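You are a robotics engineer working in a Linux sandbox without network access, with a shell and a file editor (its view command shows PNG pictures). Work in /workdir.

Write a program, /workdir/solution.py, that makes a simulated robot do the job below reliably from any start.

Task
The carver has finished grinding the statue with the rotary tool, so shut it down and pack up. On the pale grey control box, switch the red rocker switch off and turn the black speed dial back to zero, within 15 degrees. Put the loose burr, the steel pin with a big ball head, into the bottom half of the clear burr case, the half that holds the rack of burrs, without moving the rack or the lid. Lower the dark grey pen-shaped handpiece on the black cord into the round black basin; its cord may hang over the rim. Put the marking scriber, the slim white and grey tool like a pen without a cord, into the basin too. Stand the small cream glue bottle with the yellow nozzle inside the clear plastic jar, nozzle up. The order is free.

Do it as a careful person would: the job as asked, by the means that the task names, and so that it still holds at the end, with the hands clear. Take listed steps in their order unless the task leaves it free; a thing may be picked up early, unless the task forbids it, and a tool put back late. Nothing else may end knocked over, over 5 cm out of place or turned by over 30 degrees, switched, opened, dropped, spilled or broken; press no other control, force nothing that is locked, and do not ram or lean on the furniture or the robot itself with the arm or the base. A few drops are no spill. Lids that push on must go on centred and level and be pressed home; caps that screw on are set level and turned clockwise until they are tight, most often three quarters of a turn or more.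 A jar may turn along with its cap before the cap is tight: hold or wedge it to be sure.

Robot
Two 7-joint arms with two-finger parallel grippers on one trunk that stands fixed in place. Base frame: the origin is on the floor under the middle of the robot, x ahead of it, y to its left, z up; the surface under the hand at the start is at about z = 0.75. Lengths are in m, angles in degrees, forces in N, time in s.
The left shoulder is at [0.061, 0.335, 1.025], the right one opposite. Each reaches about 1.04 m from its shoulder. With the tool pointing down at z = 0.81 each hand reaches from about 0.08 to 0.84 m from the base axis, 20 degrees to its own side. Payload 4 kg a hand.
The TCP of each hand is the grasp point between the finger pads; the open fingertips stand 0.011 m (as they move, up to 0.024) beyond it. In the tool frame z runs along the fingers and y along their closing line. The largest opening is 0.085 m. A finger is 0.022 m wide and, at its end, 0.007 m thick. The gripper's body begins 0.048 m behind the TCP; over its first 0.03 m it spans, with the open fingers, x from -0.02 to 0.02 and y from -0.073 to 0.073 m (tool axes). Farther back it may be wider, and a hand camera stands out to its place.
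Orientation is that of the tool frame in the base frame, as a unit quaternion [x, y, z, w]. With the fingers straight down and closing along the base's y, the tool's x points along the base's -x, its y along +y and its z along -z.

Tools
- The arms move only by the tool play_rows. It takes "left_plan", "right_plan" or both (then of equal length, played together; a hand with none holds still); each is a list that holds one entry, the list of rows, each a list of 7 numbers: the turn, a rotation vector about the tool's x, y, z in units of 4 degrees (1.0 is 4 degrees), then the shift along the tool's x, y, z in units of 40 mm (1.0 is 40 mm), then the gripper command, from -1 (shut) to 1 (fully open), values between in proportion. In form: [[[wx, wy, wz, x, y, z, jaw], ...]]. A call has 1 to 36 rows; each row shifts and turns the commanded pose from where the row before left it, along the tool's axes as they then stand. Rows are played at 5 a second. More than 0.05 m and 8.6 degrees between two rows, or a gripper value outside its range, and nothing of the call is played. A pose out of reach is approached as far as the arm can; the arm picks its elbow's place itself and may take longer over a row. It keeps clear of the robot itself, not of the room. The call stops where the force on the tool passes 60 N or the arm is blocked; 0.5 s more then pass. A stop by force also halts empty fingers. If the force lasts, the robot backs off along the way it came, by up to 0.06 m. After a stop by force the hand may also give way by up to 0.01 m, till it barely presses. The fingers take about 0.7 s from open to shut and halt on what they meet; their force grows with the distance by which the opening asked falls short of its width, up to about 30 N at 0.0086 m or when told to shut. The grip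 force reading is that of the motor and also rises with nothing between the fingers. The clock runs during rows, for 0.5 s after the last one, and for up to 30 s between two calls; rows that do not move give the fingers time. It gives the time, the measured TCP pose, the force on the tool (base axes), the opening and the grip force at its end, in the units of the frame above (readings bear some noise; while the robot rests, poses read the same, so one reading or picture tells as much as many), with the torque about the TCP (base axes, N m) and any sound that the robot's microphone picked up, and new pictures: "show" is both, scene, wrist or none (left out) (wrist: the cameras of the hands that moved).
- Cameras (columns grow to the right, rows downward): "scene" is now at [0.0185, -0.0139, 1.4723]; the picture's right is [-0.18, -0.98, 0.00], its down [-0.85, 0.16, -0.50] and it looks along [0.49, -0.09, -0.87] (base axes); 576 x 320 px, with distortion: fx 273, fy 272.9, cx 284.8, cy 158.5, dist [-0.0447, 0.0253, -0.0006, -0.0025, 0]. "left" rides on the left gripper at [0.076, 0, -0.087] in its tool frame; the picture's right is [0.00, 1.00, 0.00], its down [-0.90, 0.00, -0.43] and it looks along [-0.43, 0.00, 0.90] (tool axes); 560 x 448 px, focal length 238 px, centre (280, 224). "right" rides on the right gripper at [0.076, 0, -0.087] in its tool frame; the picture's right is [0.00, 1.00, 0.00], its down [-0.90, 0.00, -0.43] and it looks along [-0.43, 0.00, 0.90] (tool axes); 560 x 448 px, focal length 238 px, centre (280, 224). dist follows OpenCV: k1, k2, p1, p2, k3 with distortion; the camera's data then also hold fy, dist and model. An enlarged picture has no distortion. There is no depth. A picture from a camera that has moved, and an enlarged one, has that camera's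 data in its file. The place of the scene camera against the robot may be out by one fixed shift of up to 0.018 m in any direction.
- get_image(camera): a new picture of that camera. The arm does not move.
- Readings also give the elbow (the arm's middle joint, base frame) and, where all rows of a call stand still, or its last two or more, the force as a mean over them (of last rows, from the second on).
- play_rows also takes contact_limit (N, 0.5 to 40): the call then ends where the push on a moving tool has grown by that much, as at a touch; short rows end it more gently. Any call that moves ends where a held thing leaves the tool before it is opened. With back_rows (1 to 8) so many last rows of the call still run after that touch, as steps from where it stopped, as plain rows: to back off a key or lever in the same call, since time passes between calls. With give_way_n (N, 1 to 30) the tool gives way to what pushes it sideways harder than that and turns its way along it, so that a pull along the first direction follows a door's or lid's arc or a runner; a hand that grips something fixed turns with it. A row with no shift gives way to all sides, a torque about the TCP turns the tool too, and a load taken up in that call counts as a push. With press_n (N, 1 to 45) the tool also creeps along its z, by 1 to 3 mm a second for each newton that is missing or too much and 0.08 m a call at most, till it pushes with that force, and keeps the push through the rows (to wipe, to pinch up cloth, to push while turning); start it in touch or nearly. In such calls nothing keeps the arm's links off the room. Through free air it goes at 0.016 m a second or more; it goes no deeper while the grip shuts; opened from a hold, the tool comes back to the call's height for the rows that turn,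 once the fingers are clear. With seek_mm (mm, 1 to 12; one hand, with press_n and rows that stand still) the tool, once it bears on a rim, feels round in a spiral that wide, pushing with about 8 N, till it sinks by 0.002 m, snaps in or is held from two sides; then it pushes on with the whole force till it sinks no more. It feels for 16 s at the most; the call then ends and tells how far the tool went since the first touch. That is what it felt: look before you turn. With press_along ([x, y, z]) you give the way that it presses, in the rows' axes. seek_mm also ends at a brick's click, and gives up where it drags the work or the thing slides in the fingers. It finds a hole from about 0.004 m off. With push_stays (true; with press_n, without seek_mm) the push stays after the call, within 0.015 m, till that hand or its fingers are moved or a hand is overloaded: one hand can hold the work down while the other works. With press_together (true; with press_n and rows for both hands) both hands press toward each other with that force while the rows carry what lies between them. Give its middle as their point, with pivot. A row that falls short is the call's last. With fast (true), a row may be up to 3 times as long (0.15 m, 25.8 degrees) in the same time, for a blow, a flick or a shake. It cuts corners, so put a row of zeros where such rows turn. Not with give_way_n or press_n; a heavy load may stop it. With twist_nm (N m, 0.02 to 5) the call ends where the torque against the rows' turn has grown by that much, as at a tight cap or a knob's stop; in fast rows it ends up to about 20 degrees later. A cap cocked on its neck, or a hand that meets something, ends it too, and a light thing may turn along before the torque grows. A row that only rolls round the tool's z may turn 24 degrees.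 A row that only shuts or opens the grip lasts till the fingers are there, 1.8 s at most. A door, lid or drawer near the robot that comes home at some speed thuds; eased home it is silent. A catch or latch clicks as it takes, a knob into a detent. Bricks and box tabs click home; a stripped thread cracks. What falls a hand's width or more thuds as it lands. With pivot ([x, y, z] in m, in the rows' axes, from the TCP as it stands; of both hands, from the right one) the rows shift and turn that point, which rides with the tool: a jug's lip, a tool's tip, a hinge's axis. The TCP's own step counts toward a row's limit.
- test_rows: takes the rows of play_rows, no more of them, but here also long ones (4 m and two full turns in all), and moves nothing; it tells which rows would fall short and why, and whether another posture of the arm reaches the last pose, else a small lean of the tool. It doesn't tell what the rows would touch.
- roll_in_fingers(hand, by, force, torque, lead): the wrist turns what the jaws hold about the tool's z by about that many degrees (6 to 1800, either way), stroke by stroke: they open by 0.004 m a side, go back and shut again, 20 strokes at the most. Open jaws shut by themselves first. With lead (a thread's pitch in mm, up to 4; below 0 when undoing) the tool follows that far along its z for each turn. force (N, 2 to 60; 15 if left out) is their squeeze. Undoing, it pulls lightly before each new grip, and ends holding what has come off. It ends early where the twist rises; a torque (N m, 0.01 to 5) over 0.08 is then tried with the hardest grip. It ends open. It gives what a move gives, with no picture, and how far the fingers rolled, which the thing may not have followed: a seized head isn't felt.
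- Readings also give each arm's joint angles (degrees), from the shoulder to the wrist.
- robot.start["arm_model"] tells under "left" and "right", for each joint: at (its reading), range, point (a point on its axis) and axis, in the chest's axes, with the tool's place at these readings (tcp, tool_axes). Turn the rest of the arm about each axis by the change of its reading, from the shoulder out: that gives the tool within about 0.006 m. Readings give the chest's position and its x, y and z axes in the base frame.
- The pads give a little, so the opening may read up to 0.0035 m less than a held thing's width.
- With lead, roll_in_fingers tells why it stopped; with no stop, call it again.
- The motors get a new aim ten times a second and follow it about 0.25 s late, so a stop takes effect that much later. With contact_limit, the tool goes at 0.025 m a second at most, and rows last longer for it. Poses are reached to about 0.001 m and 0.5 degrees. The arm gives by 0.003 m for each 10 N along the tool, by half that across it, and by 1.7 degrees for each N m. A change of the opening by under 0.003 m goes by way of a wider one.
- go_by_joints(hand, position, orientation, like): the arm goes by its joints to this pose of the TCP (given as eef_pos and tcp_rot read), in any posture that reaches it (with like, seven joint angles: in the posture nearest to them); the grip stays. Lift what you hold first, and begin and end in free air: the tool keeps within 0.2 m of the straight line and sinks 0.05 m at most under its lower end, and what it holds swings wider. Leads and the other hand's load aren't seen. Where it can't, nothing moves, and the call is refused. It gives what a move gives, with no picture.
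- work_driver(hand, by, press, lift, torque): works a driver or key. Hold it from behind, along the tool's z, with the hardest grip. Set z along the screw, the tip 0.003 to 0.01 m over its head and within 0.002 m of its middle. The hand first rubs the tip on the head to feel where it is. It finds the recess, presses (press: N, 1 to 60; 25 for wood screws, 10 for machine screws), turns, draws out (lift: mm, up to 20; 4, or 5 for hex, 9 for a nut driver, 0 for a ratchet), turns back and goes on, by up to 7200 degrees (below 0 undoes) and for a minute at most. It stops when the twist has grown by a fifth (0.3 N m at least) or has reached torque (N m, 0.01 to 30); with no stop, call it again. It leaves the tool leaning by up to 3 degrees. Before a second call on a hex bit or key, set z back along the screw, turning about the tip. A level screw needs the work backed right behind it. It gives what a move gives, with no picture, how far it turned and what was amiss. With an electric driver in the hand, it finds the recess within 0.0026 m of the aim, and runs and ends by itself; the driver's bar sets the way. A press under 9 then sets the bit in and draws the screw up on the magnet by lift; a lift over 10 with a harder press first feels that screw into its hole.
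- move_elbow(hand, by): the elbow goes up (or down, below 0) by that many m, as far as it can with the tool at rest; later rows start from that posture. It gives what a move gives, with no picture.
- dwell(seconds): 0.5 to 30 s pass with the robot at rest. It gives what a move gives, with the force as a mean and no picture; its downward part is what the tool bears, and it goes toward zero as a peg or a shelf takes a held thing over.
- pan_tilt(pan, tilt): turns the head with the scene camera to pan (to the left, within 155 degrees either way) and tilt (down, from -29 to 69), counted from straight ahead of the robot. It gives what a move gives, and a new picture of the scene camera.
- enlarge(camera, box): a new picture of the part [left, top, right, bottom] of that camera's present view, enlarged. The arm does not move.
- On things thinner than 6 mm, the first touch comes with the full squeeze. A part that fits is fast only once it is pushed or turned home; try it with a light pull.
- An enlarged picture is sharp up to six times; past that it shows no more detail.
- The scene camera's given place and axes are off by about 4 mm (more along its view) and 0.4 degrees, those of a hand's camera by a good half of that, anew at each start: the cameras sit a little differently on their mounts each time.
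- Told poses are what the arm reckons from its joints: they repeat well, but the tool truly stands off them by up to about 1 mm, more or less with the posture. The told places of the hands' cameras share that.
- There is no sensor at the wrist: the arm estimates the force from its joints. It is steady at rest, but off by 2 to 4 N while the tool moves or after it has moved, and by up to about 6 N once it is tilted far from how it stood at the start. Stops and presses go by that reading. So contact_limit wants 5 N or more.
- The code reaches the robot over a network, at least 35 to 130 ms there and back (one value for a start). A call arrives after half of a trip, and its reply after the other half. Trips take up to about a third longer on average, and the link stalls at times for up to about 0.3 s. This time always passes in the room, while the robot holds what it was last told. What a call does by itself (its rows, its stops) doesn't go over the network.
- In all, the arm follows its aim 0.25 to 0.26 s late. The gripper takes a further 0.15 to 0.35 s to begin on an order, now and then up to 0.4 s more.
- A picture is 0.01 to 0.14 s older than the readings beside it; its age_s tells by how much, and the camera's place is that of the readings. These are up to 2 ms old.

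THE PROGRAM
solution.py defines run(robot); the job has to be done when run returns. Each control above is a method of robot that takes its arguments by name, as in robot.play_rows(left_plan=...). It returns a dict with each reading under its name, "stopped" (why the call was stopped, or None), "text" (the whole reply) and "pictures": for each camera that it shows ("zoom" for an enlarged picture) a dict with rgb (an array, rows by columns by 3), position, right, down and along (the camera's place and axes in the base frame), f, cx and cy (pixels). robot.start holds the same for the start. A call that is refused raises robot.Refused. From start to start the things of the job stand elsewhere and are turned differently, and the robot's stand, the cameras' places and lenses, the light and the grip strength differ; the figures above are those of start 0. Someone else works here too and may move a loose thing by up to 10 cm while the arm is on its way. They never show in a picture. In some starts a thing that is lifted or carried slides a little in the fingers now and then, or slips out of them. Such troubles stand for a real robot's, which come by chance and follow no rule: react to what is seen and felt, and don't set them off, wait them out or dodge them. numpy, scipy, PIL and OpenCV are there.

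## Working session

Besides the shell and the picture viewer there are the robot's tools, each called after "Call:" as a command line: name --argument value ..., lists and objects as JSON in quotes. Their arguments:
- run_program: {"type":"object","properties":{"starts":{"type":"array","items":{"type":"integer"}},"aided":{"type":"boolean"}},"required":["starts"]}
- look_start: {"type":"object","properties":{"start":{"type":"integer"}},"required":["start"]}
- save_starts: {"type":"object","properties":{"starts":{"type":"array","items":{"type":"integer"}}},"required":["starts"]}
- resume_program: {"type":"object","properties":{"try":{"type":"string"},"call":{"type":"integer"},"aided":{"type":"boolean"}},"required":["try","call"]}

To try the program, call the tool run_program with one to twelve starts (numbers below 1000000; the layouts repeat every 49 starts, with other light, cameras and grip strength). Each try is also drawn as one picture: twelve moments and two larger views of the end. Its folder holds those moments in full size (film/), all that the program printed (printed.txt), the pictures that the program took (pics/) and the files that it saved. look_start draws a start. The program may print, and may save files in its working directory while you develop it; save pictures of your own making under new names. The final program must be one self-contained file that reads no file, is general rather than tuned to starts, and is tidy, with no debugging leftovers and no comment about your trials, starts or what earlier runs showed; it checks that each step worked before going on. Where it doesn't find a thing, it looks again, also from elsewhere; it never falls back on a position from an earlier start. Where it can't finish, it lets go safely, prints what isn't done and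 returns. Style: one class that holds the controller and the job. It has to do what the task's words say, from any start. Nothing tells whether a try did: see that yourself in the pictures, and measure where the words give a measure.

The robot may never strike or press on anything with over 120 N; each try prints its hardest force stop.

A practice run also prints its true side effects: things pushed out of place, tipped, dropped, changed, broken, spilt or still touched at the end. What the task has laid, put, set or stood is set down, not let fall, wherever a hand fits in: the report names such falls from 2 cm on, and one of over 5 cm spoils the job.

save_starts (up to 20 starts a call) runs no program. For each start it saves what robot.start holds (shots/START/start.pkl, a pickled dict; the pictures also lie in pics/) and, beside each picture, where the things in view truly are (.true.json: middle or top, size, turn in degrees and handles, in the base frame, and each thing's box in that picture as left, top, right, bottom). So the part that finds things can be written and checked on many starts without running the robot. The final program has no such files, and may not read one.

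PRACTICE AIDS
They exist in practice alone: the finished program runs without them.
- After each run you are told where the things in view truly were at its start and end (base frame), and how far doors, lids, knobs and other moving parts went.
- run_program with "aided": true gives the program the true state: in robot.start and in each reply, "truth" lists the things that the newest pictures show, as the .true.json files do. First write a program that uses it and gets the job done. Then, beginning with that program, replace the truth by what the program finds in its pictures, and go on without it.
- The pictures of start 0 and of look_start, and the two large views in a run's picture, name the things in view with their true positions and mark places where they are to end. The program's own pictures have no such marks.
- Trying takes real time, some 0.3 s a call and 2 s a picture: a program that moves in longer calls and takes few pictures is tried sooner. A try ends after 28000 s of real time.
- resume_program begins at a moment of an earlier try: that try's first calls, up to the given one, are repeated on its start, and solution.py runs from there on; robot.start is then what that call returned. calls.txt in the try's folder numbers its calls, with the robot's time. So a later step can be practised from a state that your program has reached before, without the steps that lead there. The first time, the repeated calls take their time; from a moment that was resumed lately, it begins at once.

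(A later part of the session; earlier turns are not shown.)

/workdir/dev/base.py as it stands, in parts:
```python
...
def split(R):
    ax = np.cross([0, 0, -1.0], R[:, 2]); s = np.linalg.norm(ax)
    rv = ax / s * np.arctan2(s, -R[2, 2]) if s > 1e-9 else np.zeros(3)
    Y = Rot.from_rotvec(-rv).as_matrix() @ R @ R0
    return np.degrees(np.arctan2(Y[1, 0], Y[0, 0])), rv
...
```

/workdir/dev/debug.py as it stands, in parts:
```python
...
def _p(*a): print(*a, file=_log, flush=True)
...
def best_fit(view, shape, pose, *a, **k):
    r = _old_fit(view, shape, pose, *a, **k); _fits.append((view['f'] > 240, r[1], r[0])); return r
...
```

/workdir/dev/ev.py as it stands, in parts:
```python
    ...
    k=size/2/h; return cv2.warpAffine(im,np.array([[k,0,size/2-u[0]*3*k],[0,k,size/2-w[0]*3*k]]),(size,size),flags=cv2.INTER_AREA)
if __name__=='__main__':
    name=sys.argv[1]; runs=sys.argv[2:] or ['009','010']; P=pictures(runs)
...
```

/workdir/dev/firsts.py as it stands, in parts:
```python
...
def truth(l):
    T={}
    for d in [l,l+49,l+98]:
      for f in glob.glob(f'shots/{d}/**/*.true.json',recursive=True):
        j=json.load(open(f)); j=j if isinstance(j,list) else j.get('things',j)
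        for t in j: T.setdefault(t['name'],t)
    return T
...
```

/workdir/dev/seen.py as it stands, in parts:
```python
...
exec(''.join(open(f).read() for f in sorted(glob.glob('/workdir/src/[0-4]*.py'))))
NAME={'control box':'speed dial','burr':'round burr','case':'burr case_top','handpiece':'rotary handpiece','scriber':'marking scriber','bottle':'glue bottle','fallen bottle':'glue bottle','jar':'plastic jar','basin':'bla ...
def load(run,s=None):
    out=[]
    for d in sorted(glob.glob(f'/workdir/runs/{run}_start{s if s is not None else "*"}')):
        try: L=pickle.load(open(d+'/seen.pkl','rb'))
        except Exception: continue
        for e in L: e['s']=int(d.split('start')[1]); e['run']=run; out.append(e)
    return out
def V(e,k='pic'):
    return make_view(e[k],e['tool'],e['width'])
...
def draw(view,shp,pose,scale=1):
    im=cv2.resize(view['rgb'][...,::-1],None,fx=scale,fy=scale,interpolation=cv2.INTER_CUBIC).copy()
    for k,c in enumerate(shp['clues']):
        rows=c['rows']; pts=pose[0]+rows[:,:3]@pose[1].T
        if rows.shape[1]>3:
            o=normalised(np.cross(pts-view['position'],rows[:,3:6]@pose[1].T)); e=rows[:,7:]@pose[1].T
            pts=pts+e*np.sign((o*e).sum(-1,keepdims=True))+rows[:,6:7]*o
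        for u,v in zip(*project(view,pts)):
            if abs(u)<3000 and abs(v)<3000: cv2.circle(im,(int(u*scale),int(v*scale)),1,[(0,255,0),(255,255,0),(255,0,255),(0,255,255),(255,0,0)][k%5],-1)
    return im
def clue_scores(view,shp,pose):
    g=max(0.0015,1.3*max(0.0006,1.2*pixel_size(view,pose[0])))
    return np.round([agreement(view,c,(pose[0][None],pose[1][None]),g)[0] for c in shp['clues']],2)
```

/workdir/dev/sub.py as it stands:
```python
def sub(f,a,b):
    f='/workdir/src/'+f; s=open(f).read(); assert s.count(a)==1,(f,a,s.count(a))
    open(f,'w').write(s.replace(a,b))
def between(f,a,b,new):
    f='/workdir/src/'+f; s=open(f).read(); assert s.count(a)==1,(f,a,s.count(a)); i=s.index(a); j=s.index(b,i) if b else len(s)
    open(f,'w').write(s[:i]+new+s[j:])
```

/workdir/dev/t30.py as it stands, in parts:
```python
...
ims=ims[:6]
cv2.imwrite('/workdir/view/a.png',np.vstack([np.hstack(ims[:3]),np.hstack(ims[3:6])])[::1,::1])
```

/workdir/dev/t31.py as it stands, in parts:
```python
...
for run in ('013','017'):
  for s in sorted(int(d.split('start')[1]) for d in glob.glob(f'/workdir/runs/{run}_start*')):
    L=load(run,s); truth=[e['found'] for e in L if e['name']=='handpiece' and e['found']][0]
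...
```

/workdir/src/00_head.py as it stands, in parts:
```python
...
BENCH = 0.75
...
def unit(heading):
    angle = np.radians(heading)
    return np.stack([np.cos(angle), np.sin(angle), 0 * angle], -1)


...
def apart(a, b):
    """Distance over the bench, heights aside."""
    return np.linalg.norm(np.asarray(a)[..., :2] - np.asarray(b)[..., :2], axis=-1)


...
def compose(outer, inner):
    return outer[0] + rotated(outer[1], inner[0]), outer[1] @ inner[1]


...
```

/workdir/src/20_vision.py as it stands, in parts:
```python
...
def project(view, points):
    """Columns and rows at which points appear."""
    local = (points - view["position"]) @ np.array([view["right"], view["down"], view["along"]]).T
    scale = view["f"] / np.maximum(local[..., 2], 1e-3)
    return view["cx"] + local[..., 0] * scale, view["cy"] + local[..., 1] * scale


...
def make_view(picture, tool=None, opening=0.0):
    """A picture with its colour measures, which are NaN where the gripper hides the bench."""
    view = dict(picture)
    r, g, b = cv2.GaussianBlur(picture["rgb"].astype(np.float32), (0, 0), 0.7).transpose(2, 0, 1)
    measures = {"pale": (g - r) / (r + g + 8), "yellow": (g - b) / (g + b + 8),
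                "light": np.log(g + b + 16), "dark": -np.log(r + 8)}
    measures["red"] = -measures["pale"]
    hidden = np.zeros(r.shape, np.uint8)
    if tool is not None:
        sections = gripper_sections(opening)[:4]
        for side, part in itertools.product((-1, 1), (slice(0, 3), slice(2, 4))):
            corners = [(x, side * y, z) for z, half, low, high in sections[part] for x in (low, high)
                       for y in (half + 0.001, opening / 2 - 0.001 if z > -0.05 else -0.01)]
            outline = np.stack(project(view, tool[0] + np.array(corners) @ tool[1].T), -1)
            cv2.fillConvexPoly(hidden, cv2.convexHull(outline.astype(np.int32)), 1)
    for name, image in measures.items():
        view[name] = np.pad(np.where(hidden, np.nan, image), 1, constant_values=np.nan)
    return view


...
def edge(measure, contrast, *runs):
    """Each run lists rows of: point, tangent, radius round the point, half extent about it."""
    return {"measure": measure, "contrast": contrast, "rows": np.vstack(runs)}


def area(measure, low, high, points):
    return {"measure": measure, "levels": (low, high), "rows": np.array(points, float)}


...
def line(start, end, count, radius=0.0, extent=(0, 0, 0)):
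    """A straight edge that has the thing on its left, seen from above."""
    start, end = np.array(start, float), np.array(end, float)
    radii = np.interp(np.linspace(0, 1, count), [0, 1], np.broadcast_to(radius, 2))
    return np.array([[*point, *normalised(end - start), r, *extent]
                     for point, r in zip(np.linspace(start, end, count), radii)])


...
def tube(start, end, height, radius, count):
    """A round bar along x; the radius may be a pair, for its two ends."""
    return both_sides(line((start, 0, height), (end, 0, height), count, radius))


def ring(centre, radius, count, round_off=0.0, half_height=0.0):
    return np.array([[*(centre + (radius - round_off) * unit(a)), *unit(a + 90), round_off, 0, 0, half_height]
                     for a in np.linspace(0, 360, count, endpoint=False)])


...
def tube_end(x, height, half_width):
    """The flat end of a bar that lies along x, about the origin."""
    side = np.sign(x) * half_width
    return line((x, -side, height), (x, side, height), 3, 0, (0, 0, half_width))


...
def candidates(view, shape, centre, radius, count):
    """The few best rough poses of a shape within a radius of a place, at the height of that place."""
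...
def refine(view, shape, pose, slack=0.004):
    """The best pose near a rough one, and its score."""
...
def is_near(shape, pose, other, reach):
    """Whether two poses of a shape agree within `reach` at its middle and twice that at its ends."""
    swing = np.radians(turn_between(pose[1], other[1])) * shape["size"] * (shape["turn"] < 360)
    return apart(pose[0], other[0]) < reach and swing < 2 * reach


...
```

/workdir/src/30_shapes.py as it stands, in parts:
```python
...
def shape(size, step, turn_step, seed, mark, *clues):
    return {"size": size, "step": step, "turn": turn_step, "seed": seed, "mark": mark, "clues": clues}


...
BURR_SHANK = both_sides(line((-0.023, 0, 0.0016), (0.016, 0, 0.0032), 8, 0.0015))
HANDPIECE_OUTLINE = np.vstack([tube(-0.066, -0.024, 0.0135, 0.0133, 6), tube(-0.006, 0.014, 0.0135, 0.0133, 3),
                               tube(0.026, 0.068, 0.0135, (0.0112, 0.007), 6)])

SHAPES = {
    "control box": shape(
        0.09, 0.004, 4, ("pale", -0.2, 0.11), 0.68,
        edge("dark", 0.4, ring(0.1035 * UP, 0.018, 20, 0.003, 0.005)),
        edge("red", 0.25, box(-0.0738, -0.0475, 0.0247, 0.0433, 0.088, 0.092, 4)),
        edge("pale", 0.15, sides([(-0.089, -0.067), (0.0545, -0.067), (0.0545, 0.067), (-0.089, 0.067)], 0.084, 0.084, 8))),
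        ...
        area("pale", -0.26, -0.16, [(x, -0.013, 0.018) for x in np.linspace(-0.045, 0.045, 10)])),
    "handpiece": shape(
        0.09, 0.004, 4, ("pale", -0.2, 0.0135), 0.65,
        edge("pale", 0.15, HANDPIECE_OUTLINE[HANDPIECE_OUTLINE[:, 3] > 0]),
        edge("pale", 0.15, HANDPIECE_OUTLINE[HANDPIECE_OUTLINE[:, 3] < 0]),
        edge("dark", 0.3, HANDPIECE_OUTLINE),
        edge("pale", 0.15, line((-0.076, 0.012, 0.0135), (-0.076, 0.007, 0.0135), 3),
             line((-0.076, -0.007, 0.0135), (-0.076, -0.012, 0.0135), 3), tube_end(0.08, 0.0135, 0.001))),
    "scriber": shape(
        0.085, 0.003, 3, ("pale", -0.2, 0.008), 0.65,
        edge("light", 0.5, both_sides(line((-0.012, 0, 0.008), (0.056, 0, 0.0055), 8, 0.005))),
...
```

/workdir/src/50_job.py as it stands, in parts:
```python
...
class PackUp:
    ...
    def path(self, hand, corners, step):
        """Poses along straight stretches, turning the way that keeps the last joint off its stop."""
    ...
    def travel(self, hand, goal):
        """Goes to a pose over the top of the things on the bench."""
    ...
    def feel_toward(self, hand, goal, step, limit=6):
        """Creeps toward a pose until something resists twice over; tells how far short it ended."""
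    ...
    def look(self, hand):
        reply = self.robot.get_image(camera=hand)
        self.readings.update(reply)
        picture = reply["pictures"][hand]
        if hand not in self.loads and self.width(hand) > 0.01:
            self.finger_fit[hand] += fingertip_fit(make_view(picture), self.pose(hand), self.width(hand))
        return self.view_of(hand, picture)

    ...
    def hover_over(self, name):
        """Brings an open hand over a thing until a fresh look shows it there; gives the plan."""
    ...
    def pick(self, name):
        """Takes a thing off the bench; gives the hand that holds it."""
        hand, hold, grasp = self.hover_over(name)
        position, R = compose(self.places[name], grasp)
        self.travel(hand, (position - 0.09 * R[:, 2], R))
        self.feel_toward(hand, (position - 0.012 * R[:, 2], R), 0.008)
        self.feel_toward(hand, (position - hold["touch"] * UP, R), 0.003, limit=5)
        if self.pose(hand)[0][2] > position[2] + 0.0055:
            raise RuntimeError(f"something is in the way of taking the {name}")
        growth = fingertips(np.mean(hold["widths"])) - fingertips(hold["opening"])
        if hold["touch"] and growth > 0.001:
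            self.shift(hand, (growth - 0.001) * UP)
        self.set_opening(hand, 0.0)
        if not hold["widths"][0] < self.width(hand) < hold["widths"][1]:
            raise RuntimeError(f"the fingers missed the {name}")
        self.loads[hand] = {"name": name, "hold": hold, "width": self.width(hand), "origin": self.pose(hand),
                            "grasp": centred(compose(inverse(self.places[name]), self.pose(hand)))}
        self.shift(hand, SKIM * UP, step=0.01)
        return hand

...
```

```bash
cd /workdir/dev; cat > t32.py <<'E'
from seen import *
import sys
H=HANDPIECE_OUTLINE; old=SHAPES['handpiece']
ends=old['clues'][3]['rows']
def mk(C,D=0.3): return shape(0.09,0.004,4,("pale",-0.2,0.0135),0.65,
  edge('grey',C,H[H[:,3]>0]),edge('grey',C,H[H[:,3]<0]),edge('dark',D,H),edge('grey',C,ends),
  area('pale',-0.22,-0.12,[(x,y,0.022) for x in np.linspace(-0.07,0.05,7) for y in (-0.004,0.004)]))
new=mk(.2)
T=[];F=[]
for run in ('013','017'):
  for s in sorted(int(d.split('start')[1]) for d in glob.glob(f'/workdir/runs/{run}_start*')):
    L=load(run,s); truth=[e['found'] for e in L if e['name']=='handpiece' and e['found']][0]
    seenn=set()
    for e in L:
        if e['n'] in seenn or e['held']: continue
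        if not (e['name']=='handpiece' or (e['n']<25 and e['name'] in('case','control box','jar') and s%3==0)): continue
        if e['name']!='handpiece' and e['name'] in seenn: continue
        seenn|={e['n'],e['name']}
        v=V(e); v['grey']=v['pale']+.3*v['dark']
        def crop(p):
            im=draw(v,new,p,2); u,w=project(v,p[0]); im=cv2.copyMakeBorder(im,200,200,200,200,0); u=int(np.clip(u,0,559)*2); w=int(np.clip(w,0,447)*2); return im[w:w+400,u+50:u+350]
        if e['name']=='handpiece':
            p,t=refine(v,new,truth); T.append((t,s,e.get('tag'),clue_scores(v,new,p),crop(p)))
        if not e.get('tag'):
            c=np.append(v['position'][:2],BENCH) if e['radius']!=0.13 else e['centre']
            for p,sc in [best_fit(v,new,p) for p in candidates(v,new,c,max(e['radius'],.13),5)]:
                if apart(p[0],truth[0])>.012: F.append((sc,s,np.round(p[0],2),clue_scores(v,new,p),crop(p)))
T.sort(key=lambda r:r[0]); F.sort(key=lambda r:-r[0])
for r in T[:5]+F[:5]: print(round(r[0],2),*r[1:4])
cv2.imwrite('/workdir/view/a.png',np.vstack([np.hstack([r[4] for r in X[:5]]) for X in (T,F)]))
E
python3 t32.py
```

```text
0.43 120 low12 [0.2  0.41 0.76 0.23 1.  ]
0.55 120 low45 [0.38 0.56 0.9  0.27 1.  ]
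0.59 120 None [0.51 0.58 0.89 0.28 1.  ]
0.6 125 low12 [0.64 0.72 0.94 0.17 1.  ]
0.6 118 low12 [0.46 0.62 0.93 0.29 1.  ]
0.69 105 [0.19 0.36 0.75] [0.71 0.64 0.77 0.43 1.  ]
0.68 120 [0.65 0.31 0.75] [0.77 0.83 0.8  0.31 0.93]
0.68 104 [0.65 0.21 0.75] [0.79 0.84 0.76 0.31 0.93]
0.67 105 [0.2  0.35 0.75] [0.96 0.47 0.84 0.36 1.  ]
0.67 101 [0.69 0.25 0.75] [0.74 0.79 0.69 0.35 0.92]
```

View /workdir/view/a.png

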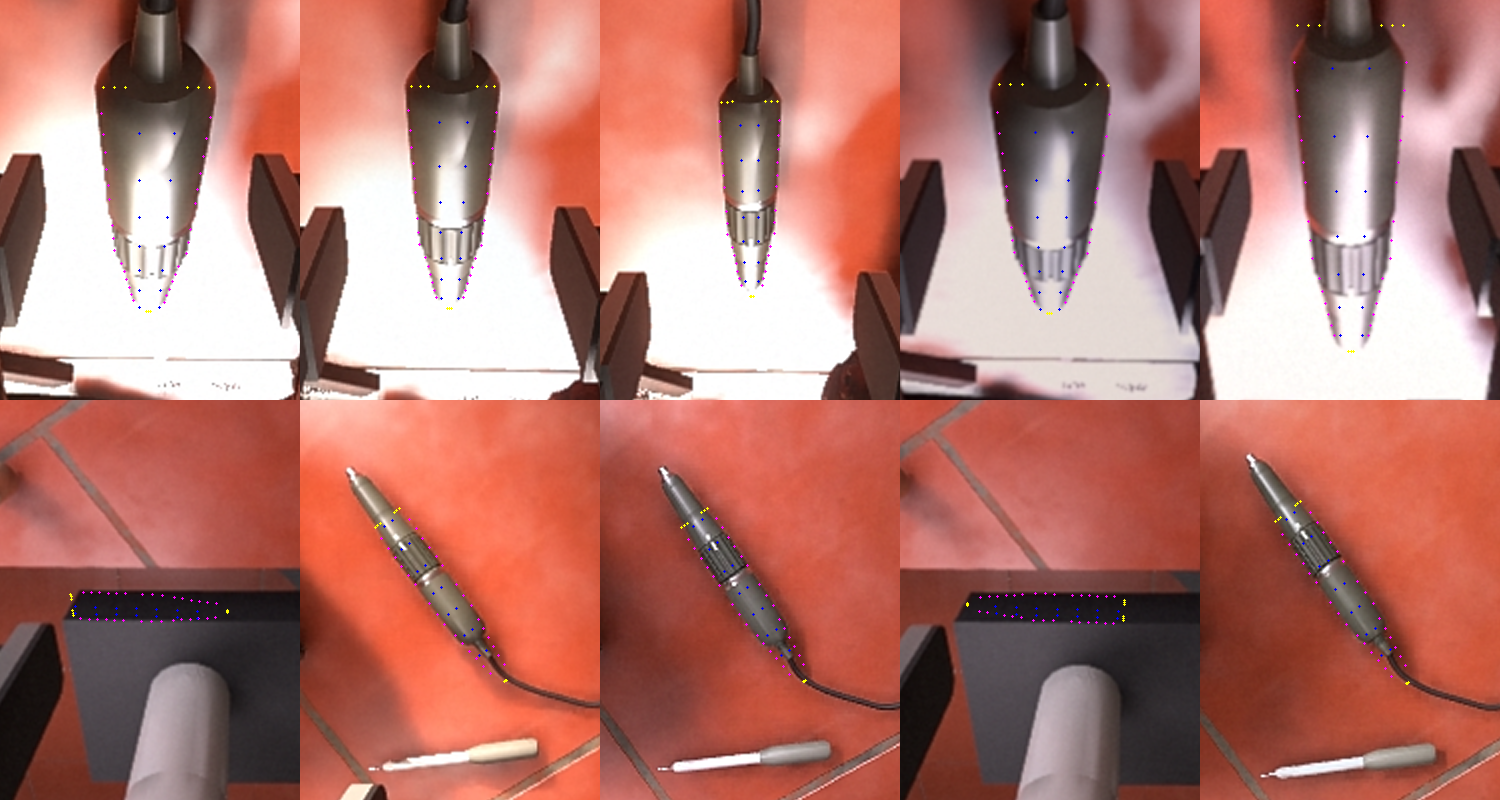

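```bash
cd /workdir/dev; cat > t33.py <<'E'
from seen import *
import sys,os
H=HANDPIECE_OUTLINE
def mk(x,C=.2,area_on=True):
    ends=np.vstack([ring(np.array([x,0,0.0135]),0.0135,36,0.0134)[[12,13,14,22,23,24]], tube_end(0.08,0.0135,0.001)])
    cl=[edge('grey',C,H[H[:,3]>0]),edge('grey',C,H[H[:,3]<0]),edge('dark',0.3,H),edge('grey',C,ends)]
    if area_on: cl.append(area('pale',-0.22,-0.12,[(x,y,0.022) for x in np.linspace(-0.07,0.05,7) for y in (-0.004,0.004)]))
    return shape(0.09,0.004,4,("pale",-0.2,0.0135),0.65,*cl)
if not os.path.exists('/tmp/hp.pkl'):
  D=[]
  for run in ('013','017'):
    for s in sorted(int(d.split('start')[1]) for d in glob.glob(f'/workdir/runs/{run}_start*')):
      L=load(run,s); truth=[e['found'] for e in L if e['name']=='handpiece' and e['found']][0]; seenn=set()
      for e in L:
        if e['n'] in seenn or e['held']: continue
        if not (e['name']=='handpiece' or (e['n']<25 and e['name'] in('case','control box','jar') and s%3==0)): continue
        if e['name']!='handpiece' and e['name'] in seenn: continue
        seenn|={e['n'],e['name']}; e['true']=truth; e['zoom']=None; D.append(e)
  pickle.dump(D,open('/tmp/hp.pkl','wb'))
D=pickle.load(open('/tmp/hp.pkl','rb'))
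if __name__=='__main__':
  S={x:mk(x) for x in (-0.060,-0.062,-0.064,-0.066)}; R={x:[] for x in S}
  for e in D:
    if e['name']!='handpiece': continue
    v=V(e); v['grey']=v['pale']+.3*v['dark']
    for x,shp in S.items():
        p,t=refine(v,shp,e['true'],0.002); R[x].append((e.get('tag') or ('survey' if e['radius']!=0.13 else 'near'),t,clue_scores(v,shp,p)[3],(p[0]-e['true'][0])@p[1][:,0]))
  for x in S:
    print(x,[(tag,np.round([min(r[1] for r in R[x] if r[0]==tag),*np.median([r[1:] for r in R[x] if r[0]==tag],0)],3).tolist()) for tag in ('survey','near','low45','low12')])
E
python3 t33.py
```

```text
-0.06 [('survey', [0.797, 0.856, 0.725, -0.0]), ('near', [0.615, 0.803, 0.55, -0.003]), ('low45', [0.558, 0.733, 0.46, -0.004]), ('low12', [0.442, 0.685, 0.395, -0.003])]
-0.062 [('survey', [0.808, 0.873, 0.765, -0.001]), ('near', [0.681, 0.821, 0.59, -0.003]), ('low45', [0.574, 0.768, 0.525, -0.003]), ('low12', [0.455, 0.724, 0.475, -0.003])]
-0.064 [('survey', [0.818, 0.892, 0.83, -0.0]), ('near', [0.686, 0.831, 0.65, -0.002]), ('low45', [0.606, 0.785, 0.55, -0.002]), ('low12', [0.444, 0.744, 0.535, -0.003])]
-0.066 [('survey', [0.822, 0.887, 0.86, 0.001]), ('near', [0.694, 0.845, 0.67, -0.0]), ('low45', [0.616, 0.788, 0.55, -0.0]), ('low12', [0.486, 0.75, 0.535, -0.001])]
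```

```bash
cd /workdir/dev; python3 - <<'E'
from sub import *
sub('20_vision.py','''    measures["red"] = -measures["pale"]
''','''    measures["red"] = -measures["pale"]
    measures["grey"] = measures["pale"] + 0.3 * measures["dark"]  # low on the red bench and in its glare alike
''')
between('30_shapes.py','''    "handpiece": shape(''','''    "scriber": shape(''','''    "handpiece": shape(
        0.09, 0.004, 4, ("pale", -0.2, 0.0135), 0.75,
        edge("grey", 0.2, HANDPIECE_OUTLINE[HANDPIECE_OUTLINE[:, 3] > 0]),
        edge("grey", 0.2, HANDPIECE_OUTLINE[HANDPIECE_OUTLINE[:, 3] < 0]),
        edge("dark", 0.3, HANDPIECE_OUTLINE),
        edge("grey", 0.2, ring(np.array([-0.066, 0, 0.0135]), 0.0135, 36, 0.0134)[np.r_[12:15, 22:25]],
             tube_end(0.08, 0.0135, 0.001)),
        area("pale", -0.22, -0.12, [(x, y, 0.022) for x in np.linspace(-0.07, 0.05, 7) for y in (-0.004, 0.004)])),
''')
E
cat > t34.py <<'E'
from seen import *
D=pickle.load(open('/tmp/hp.pkl','rb')); shp=SHAPES['handpiece']; rows=[]
for e in D:
    if e.get('tag'): continue
    v=V(e); c=np.append(v['position'][:2],BENCH) if e['radius']!=0.13 else e['centre']
    fits=[best_fit(v,shp,p) for p in candidates(v,shp,c,max(e['radius'],.13),5)]
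    t=max([sc for p,sc in fits if is_near(shp,p,e['true'],.008)]+[0]) if e['name']=='handpiece' else np.nan
    on=max([sc for p,sc in fits if not is_near(shp,p,e['true'],.008) and apart(p[0],e['true'][0])<.06]+[0])
    f=max([sc for p,sc in fits if apart(p[0],e['true'][0])>=.06]+[0])
    rows.append(('survey' if e['radius']!=0.13 else 'near',t,on,f,t-on))
for tag in ('survey','near'):
    a=np.array([r[1:] for r in rows if r[0]==tag]); print(tag,len(a),'true',np.round(np.sort(a[:,0])[:6],2),'on thing',np.round(np.sort(a[:,1])[-4:],2),'false',np.round(np.sort(a[:,2])[-4:],2),'gap',np.round(np.sort(a[:,3])[:4],2))
E
cat > t35.py <<'E'
from seen import *
rng=np.random.default_rng(0)
def still(v,shp,known):
    fits=[best_fit(v,shp,p) for p in [known]+candidates(v,shp,known[0],0.08,3)]
    p,sc=max(fits,key=lambda f:f[1]); return is_near(shp,p,known,.008),sc
R={}
for s in range(118,128):
  for e in load('017',s):
    tag=e.get('tag') or ('lowcase' if e['name']=='case' and e['radius']==.004 else None)
    if tag in('low45','low12','lowcase'):
        v=V(e); shp=SHAPES[e['name']]; k=e['places'][e['name']]; t0=time.time()
        ok,sc=still(v,shp,k); r=R.setdefault((e['name'],tag),dict(t=[],w=[],plain=[],time=[])); r['t'].append(round(sc,2)*(1 if ok else -1)); r['time'].append(time.time()-t0)
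        for i in range(4):
            d=rng.uniform(.02,.07)*(k[1][:,0]*rng.choice([-1,1]) if i<3 else unit(rng.uniform(0,360)))
            w=(k[0]+d,k[1]); r['plain'].append(round(refine(v,shp,w)[1],2))
            if i==0:
                ok,sc=still(v,shp,w)
                if ok: r['w'].append(round(sc,2))
for k,r in R.items(): print(k,'true',[float(x) for x in sorted(r['t'])[:4]],'wrong accepted',r['w'],'plain wrong',[float(x) for x in sorted(r['plain'])[-5:]],'%.1fs'%np.mean(r['time']))
E
(python3 t34.py > /tmp/a1 &  python3 t35.py > /tmp/a2; wait); cat /tmp/a1 /tmp/a2
```

```text
survey 43 true [0.82 0.85 0.85 0.86 0.87 0.87] on thing [0.8  0.81 0.81 0.81] false [0.56 0.57 0.71 0.76] gap [0.08 0.09 0.1  0.11]
near 39 true [0.69 0.76 0.76 0.78 0.78 0.8 ] on thing [0.75 0.76 0.76 0.77] false [0.56 0.56 0.57 0.58] gap [0.07 0.11 0.13 0.13]
('burr', 'low45') true [0.77, 0.95, 0.96, 0.97] wrong accepted [] plain wrong [0.34, 0.36, 0.37, 0.43, 0.48] 0.4s
('burr', 'low12') true [0.78, 0.88, 0.9, 0.9] wrong accepted [] plain wrong [0.47, 0.47, 0.48, 0.48, 0.5] 0.5s
('case', 'lowcase') true [-0.81, -0.58, -0.52, -0.51] wrong accepted [np.float64(0.31)] plain wrong [0.46, 0.46, 0.47, 0.58, 0.58] 1.0s
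('scriber', 'low45') true [0.88, 0.88, 0.89, 0.91] wrong accepted [] plain wrong [0.33, 0.34, 0.34, 0.34, 0.34] 0.4s
('scriber', 'low12') true [0.86, 0.87, 0.88, 0.9] wrong accepted [] plain wrong [0.33, 0.33, 0.34, 0.34, 0.35] 0.5s
('handpiece', 'low45') true [0.62, 0.71, 0.72, 0.78] wrong accepted [] plain wrong [0.45, 0.47, 0.47, 0.48, 0.5] 0.5s
('handpiece', 'low12') true [-0.49, 0.67, 0.67, 0.72] wrong accepted [] plain wrong [0.48, 0.5, 0.52, 0.52, 0.54] 0.7s
('bottle', 'low45') true [0.71, 0.81, 0.84, 0.84] wrong accepted [] plain wrong [0.3, 0.3, 0.31, 0.31, 0.39] 0.0s
('bottle', 'low12') true [0.77, 0.79, 0.86, 0.86] wrong accepted [] plain wrong [0.36, 0.37, 0.38, 0.41, 0.45] 0.0s
```

```bash
cd /workdir/dev; cat > t36.py <<'E'
from seen import *
import sys
D=pickle.load(open('/tmp/hp.pkl','rb')); H=HANDPIECE_OUTLINE
A=area('pale',-0.22,-0.12,[(x,y,0.022) for x in np.linspace(-0.07,0.05,7) for y in (-0.004,0.004)])
tip=tube_end(0.08,0.0135,0.001)
def flat(ez): return np.vstack([line((-0.076,0.012,0.0135),(-0.076,0.007,0.0135),3,0,(0,0,ez)),line((-0.076,-0.007,0.0135),(-0.076,-0.012,0.0135),3,0,(0,0,ez))])
def sph(x,a): return np.array([[x+0.0001*unit(b)[0],0.0001*unit(b)[1],0.0135,*unit(b+90),0.0134,0,0,0] for b in [180+s*c for s in(-1,1) for c in a]])
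def mk(ends,ar=True,gap=False): 
    return shape(0.09,0.004,4,("pale",-0.2,0.0135),0.65,edge('grey',.2,H[H[:,3]>0]),edge('grey',.2,H[H[:,3]<0]),edge('dark',0.3,H),edge('grey',.2,ends,tip),*([A] if ar else []))
S={'flat':mk(flat(0)),'flat z4':mk(flat(.004)),'flat z7':mk(flat(.007)),'sph30-44':mk(sph(-.066,(30,37,44)))}
names=list(S)[int(sys.argv[1])::2]
VV=[V(e) for e in D]
for n in names:
  shp=S[n]; R=[]
  for e,v in zip(D,VV):
    tag=e.get('tag') or ('survey' if e['radius']!=0.13 else 'near')
    if tag=='low12': continue
    t=refine(v,shp,e['true'])[1] if e['name']=='handpiece' else np.nan
    if tag=='low45':
        k=e['true']; on=max(refine(v,shp,(k[0]+d*k[1][:,0],k[1]))[1] for d in (-.06,-.04,-.025,.025,.04,.06)); f=0
    else:
        c=np.append(v['position'][:2],BENCH) if e['radius']!=0.13 else e['centre']
        fits=[best_fit(v,shp,p) for p in candidates(v,shp,c,max(e['radius'],.13),5)]
        on=max([sc for p,sc in fits if not is_near(shp,p,e['true'],.012) and apart(p[0],e['true'][0])<.06]+[0])
        f=max([sc for p,sc in fits if apart(p[0],e['true'][0])>=.06]+[0])
    R.append((tag,t,on,f,t-on))
  for tag in ('survey','near','low45'):
    a=np.array([r[1:] for r in R if r[0]==tag]); print(n,tag,'true min/med %.2f %.2f on %.2f false %.2f gap %.2f'%(np.nanmin(a[:,0]),np.nanmedian(a[:,0]),a[:,1].max(),a[:,2].max(),np.nanmin(a[:,3])))
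E
(python3 t36.py 0 > /tmp/a1 &  python3 t36.py 1 > /tmp/a2; wait); cat /tmp/a1 /tmp/a2
```

```text
flat survey true min/med 0.80 0.87 on 0.68 false 0.69 gap 0.19
flat near true min/med 0.59 0.78 on 0.65 false 0.58 gap 0.04
flat low45 true min/med 0.55 0.70 on 0.52 false 0.00 gap 0.09
flat z7 survey true min/med 0.79 0.86 on 0.67 false 0.73 gap 0.18
flat z7 near true min/med 0.61 0.78 on 0.64 false 0.59 gap 0.07
flat z7 low45 true min/med 0.55 0.72 on 0.44 false 0.00 gap 0.17
flat z4 survey true min/med 0.80 0.86 on 0.69 false 0.71 gap 0.19
flat z4 near true min/med 0.60 0.79 on 0.63 false 0.56 gap 0.06
flat z4 low45 true min/med 0.53 0.71 on 0.45 false 0.00 gap 0.15
sph30-44 survey true min/med 0.82 0.89 on 0.79 false 0.75 gap 0.11
sph30-44 near true min/med 0.68 0.84 on 0.73 false 0.58 gap 0.13
sph30-44 low45 true min/med 0.61 0.78 on 0.56 false 0.00 gap 0.20
```

```bash
cd /workdir/dev; python3 - <<'E'
from sub import *
sub('30_shapes.py','''        edge("grey", 0.2, ring(np.array([-0.066, 0, 0.0135]), 0.0135, 36, 0.0134)[np.r_[12:15, 22:25]],
             tube_end(0.08, 0.0135, 0.001)),
''','''        edge("grey", 0.2, tube_end(0.08, 0.0135, 0.001),
             *[line((-0.076, y + 0.005, 0.0135), (-0.076, y, 0.0135), 3, 0, (0, 0, 0.007)) for y in (0.007, -0.012)]),
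''')
sub('30_shapes.py','''("pale", -0.2, 0.0135), 0.75,''','''("pale", -0.2, 0.0135), 0.77,''')
E
cat > t37.py <<'E'
from seen import *
import sys
shp=SHAPES['handpiece']; F=[];T=[]
todo=[('015',s) for s in (0,15,40)]+[('011',s) for s in (66,94,87)]+[('016',s) for s in range(110,118)]+[('012',None),('014',0)]
for run,s in todo[int(sys.argv[1])::2]:
    L=load(run,s); done=set()
    for e in L:
        key=(e['s'],*np.round(e['tool'][0],2))
        if e['radius']<0.15 or key in done: continue
        done.add(key); v=V(e); hp=[x['found'] for x in L if x['s']==e['s'] and x['name']=='handpiece' and x['found']]
        for p,sc in [best_fit(v,shp,p) for p in candidates(v,shp,e['centre'],e['radius'],5)]:
            if hp and is_near(shp,p,hp[0],.01): T.append(round(sc,2))
            elif not hp or apart(p[0],hp[0][0])>.06: F.append((round(float(sc),2),run,e['s'],e['n'],np.round(p[0][:2],2).tolist()))
print('true',np.sort(T)[:8],len(T)); print(*sorted(F)[-7:],sep='\n')
E
(python3 t37.py 0 > /tmp/a1 &  python3 t37.py 1 > /tmp/a2; wait); cat /tmp/a1 /tmp/a2
```

```text
true [0.57 0.63 0.68 0.71 0.73 0.73 0.79 0.84] 15
(0.7, '011', 94, 113, [0.72, -0.32])
(0.7, '016', 116, 4, [0.2, 0.36])
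(0.71, '016', 116, 4, [0.2, 0.36])
(0.72, '011', 94, 113, [0.72, -0.3])
(0.72, '012', 58, 4, [0.19, 0.37])
(0.72, '015', 40, 103, [0.82, -0.3])
(0.73, '015', 40, 103, [0.82, -0.31])
true [0.64 0.68 0.69 0.73 0.73 0.75 0.82 0.84] 14
(0.67, '016', 117, 4, [0.19, 0.38])
(0.68, '015', 15, 173, [0.72, -0.3])
(0.69, '015', 15, 173, [0.72, -0.31])
(0.7, '016', 111, 66, [0.72, -0.31])
(0.71, '015', 15, 103, [0.59, 0.22])
(0.71, '015', 15, 173, [0.72, -0.32])
(0.72, '016', 117, 4, [0.19, 0.37])
```

```bash
cd /workdir/dev; cut -c1-260 ../runs/016_start117/log.txt | grep -v 'get_image\|enlarge' | awk '/#151/{f=1} f' | head -22; python3 - <<'E'
from sub import *
sub('20_vision.py','''    measures["grey"] = measures["pale"] + 0.3 * measures["dark"]  # low on the red bench and in its glare alike
''','')
between('30_shapes.py','''    "handpiece": shape(''','''    "scriber": shape(''','''    "handpiece": shape(
        0.09, 0.004, 4, ("pale", -0.2, 0.0135), 0.65,
        edge("pale", 0.15, HANDPIECE_OUTLINE[HANDPIECE_OUTLINE[:, 3] > 0]),
        edge("pale", 0.15, HANDPIECE_OUTLINE[HANDPIECE_OUTLINE[:, 3] < 0]),
        edge("dark", 0.3, HANDPIECE_OUTLINE),
        edge("pale", 0.15, line((-0.076, 0.012, 0.0135), (-0.076, 0.007, 0.0135), 3),
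             line((-0.076, -0.007, 0.0135), (-0.076, -0.012, 0.0135), 3), tube_end(0.08, 0.0135, 0.001))),
''')
E
cat > t38.py <<'E'
from seen import *
D=pickle.load(open('/tmp/hp.pkl','rb')); H=HANDPIECE_OUTLINE
def sph(x,idx): return ring(np.array([x,0,0.0135]),0.0135,36,0.0134)[idx]
S={}
for nm,idx in (('30-50',np.r_[13:16,21:24]),('30-40',np.r_[14:16,21:23])):
  for c in (.2,.3):
    S[f'dark {nm} {c}']={**SHAPES['handpiece'],'clues':[edge('dark',c,H),edge('dark',c,sph(-.066,idx))]}
    S[f'dark2 {nm} {c}']={**SHAPES['handpiece'],'clues':[edge('dark',c,H[H[:,3]>0]),edge('dark',c,H[H[:,3]<0]),edge('dark',c,sph(-.066,idx))]}
E_=[(e,V(e)) for e in D if e.get('tag')=='low45']
for n,shp in S.items():
    t=[refine(v,shp,e['places']['handpiece'])[1] for e,v in E_]
    w=[refine(v,shp,(e['true'][0]+d*e['true'][1][:,0]+y*e['true'][1][:,1],e['true'][1]))[1] for e,v in E_ for d in (-.06,-.04,-.025,.025,.04,.06) for y in (0,.012)]
    print(n,np.round(np.sort(t),2),np.round(np.sort(w)[[-12,-6,-3,-1]],2))
E
python3 t38.py
```

```text
  #151 t=268.8 l36 [0.3261, -0.056, 0.9069] y151 l1 F[-1.6, 1.6, 2.7] w0.0205 g28.3 q[42, 32, -20, 92, 12, 59, -37] stopped in row 3 (left hand): the force on the tool changed by as much as was asked; the commanded pose now lies on the row's line
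<lower 0.10622312561463731
  #152 t=270.1 l4 [0.3263, -0.0558, 0.9267] y151 l2 F[-2.0, 0.9, 2.4] w0.0197 g27.8 q[41, 31, -21, 90, 11, 63, -36] 
!set_down RuntimeError something is in the way of setting the handpiece down
!stow RuntimeError something is in the way of setting the handpiece down
>recover [493s]
>put_back left [493s]
  #153 t=271.5 l25 [0.3444, -0.0432, 0.9588] y148 l2 F[0.3, 1.4, 0.8] w0.0 g22.8 q[39, 29, -21, 87, 11, 68, -30] stopped in row 5 (left hand): the held thing left the tool; the commanded pose is now the measured one
!put_back RuntimeError the handpiece has slipped
  #154 t=273.1 l2 [0.342, -0.0449, 0.9588] y148 l2 F[0.2, 0.8, 0.8] w0.0416 g0.1 q[39, 29, -21, 87, 11, 68, -30] 
>is_stowed handpiece [504s]
>look_down_on left basin [504s]
  #155 t=275.3 l6 [0.2584, -0.0301, 0.9365] y165 l0 F[-0.9, -0.2, 0.6] w0.0608 g0.1 q[47, 22, -19, 102, 8, 57, -54] 
  SPOT basin #156 [0.72 0.58 0.41 0.40 0.72 0.72] at [0.3021, -0.0365, 0.75] h0 cal [-2.8, -1.6, 0.0]
  LITTER 34.12
<is_stowed True
>is_stowed bottle [508s]
>look_down_on left jar [508s]
  #157 t=278.4 l12 [0.4017, 0.2682, 0.9235] y-180 l0 F[-0.9, -0.4, 0.4] w0.0608 g0.1 q[6, 14, -5, 115, 2, 51, -12] 
  SPOT jar #159 [0.96 0.96 z0.96] at [0.4514, 0.2703, 0.75] h0 cal [-2.4, -1.6, 0.0]
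<is_stowed False
>stow bottle [516s]
dark 30-50 0.2 [0.87 0.88 0.89 0.91 0.93 0.94 0.95 0.96 0.96 0.98] [0.74 0.76 0.77 0.8 ]
dark2 30-50 0.2 [0.85 0.91 0.92 0.93 0.95 0.95 0.96 0.97 0.97 0.98] [0.72 0.74 0.76 0.8 ]
dark 30-50 0.3 [0.8  0.81 0.82 0.85 0.86 0.89 0.89 0.9  0.91 0.93] [0.63 0.66 0.67 0.72]
dark2 30-50 0.3 [0.81 0.85 0.87 0.88 0.89 0.9  0.91 0.91 0.92 0.95] [0.64 0.64 0.67 0.71]
dark 30-40 0.2 [0.82 0.83 0.86 0.89 0.89 0.91 0.91 0.94 0.96 0.97] [0.76 0.79 0.8  0.83]
dark2 30-40 0.2 [0.87 0.9  0.91 0.92 0.94 0.94 0.94 0.95 0.97 0.98] [0.75 0.76 0.78 0.79]
dark 30-40 0.3 [0.73 0.75 0.82 0.82 0.83 0.84 0.85 0.88 0.88 0.9 ] [0.66 0.67 0.69 0.75]
dark2 30-40 0.3 [0.8  0.81 0.86 0.87 0.88 0.89 0.89 0.89 0.91 0.93] [0.66 0.67 0.69 0.72]
```

```bash
cd /workdir/dev; sed -i 's/for c in (.2,.3)/for c in (.4,.5,.6)/' t38.py; python3 t38.py | grep '30-50'
```

```text
dark 30-50 0.4 [0.7  0.74 0.77 0.78 0.81 0.82 0.83 0.84 0.84 0.87] [0.55 0.57 0.59 0.63]
dark2 30-50 0.4 [0.77 0.78 0.82 0.82 0.83 0.84 0.85 0.86 0.88 0.9 ] [0.56 0.57 0.6  0.6 ]
dark 30-50 0.5 [0.66 0.66 0.72 0.72 0.74 0.76 0.77 0.77 0.79 0.81] [0.48 0.49 0.51 0.53]
dark2 30-50 0.5 [0.71 0.73 0.76 0.77 0.77 0.79 0.8  0.81 0.83 0.84] [0.49 0.5  0.53 0.55]
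dark 30-50 0.6 [0.62 0.62 0.66 0.66 0.69 0.71 0.71 0.72 0.74 0.75] [0.43 0.44 0.46 0.47]
dark2 30-50 0.6 [0.65 0.68 0.7  0.71 0.71 0.73 0.75 0.76 0.78 0.79] [0.44 0.45 0.49 0.51]
```

```bash
cd /workdir/dev; python3 - <<'E'
from sub import *
sub('30_shapes.py','''HANDPIECE_OUTLINE = np.vstack([tube(-0.066, -0.024, 0.0135, 0.0133, 6), tube(-0.006, 0.014, 0.0135, 0.0133, 3),
                               tube(0.026, 0.068, 0.0135, (0.0112, 0.007), 6)])
''','''HANDPIECE_OUTLINE = np.vstack([tube(-0.066, -0.024, 0.0135, 0.0133, 6), tube(-0.006, 0.014, 0.0135, 0.0133, 3),
                               tube(0.026, 0.068, 0.0135, (0.0112, 0.007), 6)])
HANDPIECE_SIDES = [HANDPIECE_OUTLINE[side * HANDPIECE_OUTLINE[:, 3] > 0] for side in (1, -1)]
HANDPIECE_SHOULDER = ring(np.array([-0.066, 0, 0.0135]), 0.0135, 36, 0.0134)[np.r_[13:16, 21:24]]
''')
sub('30_shapes.py','''        edge("pale", 0.15, HANDPIECE_OUTLINE[HANDPIECE_OUTLINE[:, 3] > 0]),
        edge("pale", 0.15, HANDPIECE_OUTLINE[HANDPIECE_OUTLINE[:, 3] < 0]),
''','''        *[edge("pale", 0.15, side) for side in HANDPIECE_SIDES],
''')
s=open('/workdir/src/30_shapes.py').read().rstrip('\n')
s+='''
# For the last look before a pick. So low down, the handpiece may lie against the bench's glare.
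CLOSE_SHAPES = {**SHAPES, "handpiece": {
    **SHAPES["handpiece"], "clues": [edge("dark", 0.5, part) for part in (*HANDPIECE_SIDES, HANDPIECE_SHOULDER)]}}
CLOSE_MARK = 0.6
'''
open('/workdir/src/30_shapes.py','w').write(s)
sub('50_job.py','''        """Takes a thing off the bench; gives the hand that holds it."""
        hand, hold, grasp = self.hover_over(name)
        position, R = compose(self.places[name], grasp)
        self.travel(hand, (position - 0.09 * R[:, 2], R))
        self.feel_toward(hand, (position - 0.012 * R[:, 2], R), 0.008)
''','''        """Takes a thing off the bench, after a last look from just over it; gives the hand that holds it."""
        for _ in range(2):
            hand, hold, grasp = self.hover_over(name)
            position, R = compose(self.places[name], grasp)
            self.travel(hand, (position - 0.09 * R[:, 2], R))
            self.feel_toward(hand, (position - 0.045 * R[:, 2], R), 0.008)
            if refine(self.look(hand), CLOSE_SHAPES[name], self.places[name])[1] > CLOSE_MARK:
                break
        self.feel_toward(hand, (position - 0.012 * R[:, 2], R), 0.008)
''')
E
cat >> debug.py <<'E'
_old_refine = refine
def refine(view, shape, pose, *a):
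    import sys as _s
    r = _old_refine(view, shape, pose, *a)
    if _s._getframe(1).f_code.co_name == 'pick': _p(f"  CLOSE {r[1]:.2f}")
    return r
E
grep -h 'SPOT case' ../runs/017_start*/log.txt | grep -c NONE; grep -h -A3 'skim_into_case right' ../runs/017_start*/log.txt | grep SPOT | cut -c1-100
```

```text
8
  SPOT case #77 [0.52] NONE cal [1.2, -1.6, 0.0]
  SPOT case #77 [0.48 0.44] NONE cal [0.0, -1.6, -3.0]
  SPOT case #78 [0.35] NONE cal [1.2, -1.2, 1.5]
  SPOT case #85 [0.45 0.41] NONE cal [1.6, 3.6, -1.5]
  SPOT case #77 [0.68 0.68] NONE cal [3.2, -1.2, 3.0]
```

```bash
cd /workdir/dev; cat > t39.py <<'E'
from seen import *
ims=[]; D=[]
for run in ('016','017'):
 for s in range(110,128):
  for e in load(run,s):
    if e['name']=='case' and e['radius']==.004 and not (run=='016' and 'NUDGE case' in open(f'/workdir/runs/{run}_start{s}/log.txt').read()):
        v=V(e); shp=SHAPES['case']; k=e['places']['case']; p,sc=refine(v,shp,k); e['zoom']=None; D.append(e)
        print(s,bool(e['found']),round(sc,2),clue_scores(v,shp,p),'cam h %.2f d %.2f'%(v['position'][2]-BENCH,apart(v['position'],k[0])))
        if not e['found']: ims.append(cv2.resize(draw(v,shp,k),None,fx=.75,fy=.75,interpolation=cv2.INTER_AREA))
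pickle.dump(D,open('/tmp/lc.pkl','wb'))
ims=(ims*2)[:8]
cv2.imwrite('/workdir/view/a.png',np.vstack([np.hstack(ims[:4]),np.hstack(ims[4:8])]))
E
python3 t39.py
```

```text
111 True 0.88 [0.9  0.71 0.94 1.  ] cam h 0.18 d 0.09
112 False 0.7 [0.92 0.68 0.54 0.7 ] cam h 0.18 d 0.14
113 False 0.38 [0.32 0.68 0.3  0.3 ] cam h 0.13 d 0.19
114 True 0.68 [0.54 0.58 0.82 0.81] cam h 0.18 d 0.12
115 True 0.9 [0.92 0.74 0.94 1.  ] cam h 0.20 d 0.05
116 False 0.69 [0.61 0.71 0.61 0.86] cam h 0.18 d 0.15
118 True 0.9 [0.96 0.82 0.84 1.  ] cam h 0.18 d 0.08
119 True 0.9 [0.79 0.94 0.88 1.  ] cam h 0.20 d 0.08
120 False 0.52 [0.84 0.65 0.57 0.24] cam h 0.12 d 0.16
121 False 0.44 [0.42 0.29 0.49 0.61] cam h 0.12 d 0.16
122 False 0.68 [0.51 0.68 0.71 0.86] cam h 0.18 d 0.16
123 False 0.35 [0.3  0.57 0.3  0.3 ] cam h 0.15 d 0.23
124 False 0.72 [0.88 0.75 0.7  0.59] cam h 0.18 d 0.15
125 False 0.41 [0.55 0.3  0.33 0.51] cam h 0.12 d 0.15
126 False 0.68 [0.57 0.6  0.71 0.89] cam h 0.18 d 0.14
127 True 0.72 [0.77 0.69 0.89 0.58] cam h 0.18 d 0.13
```

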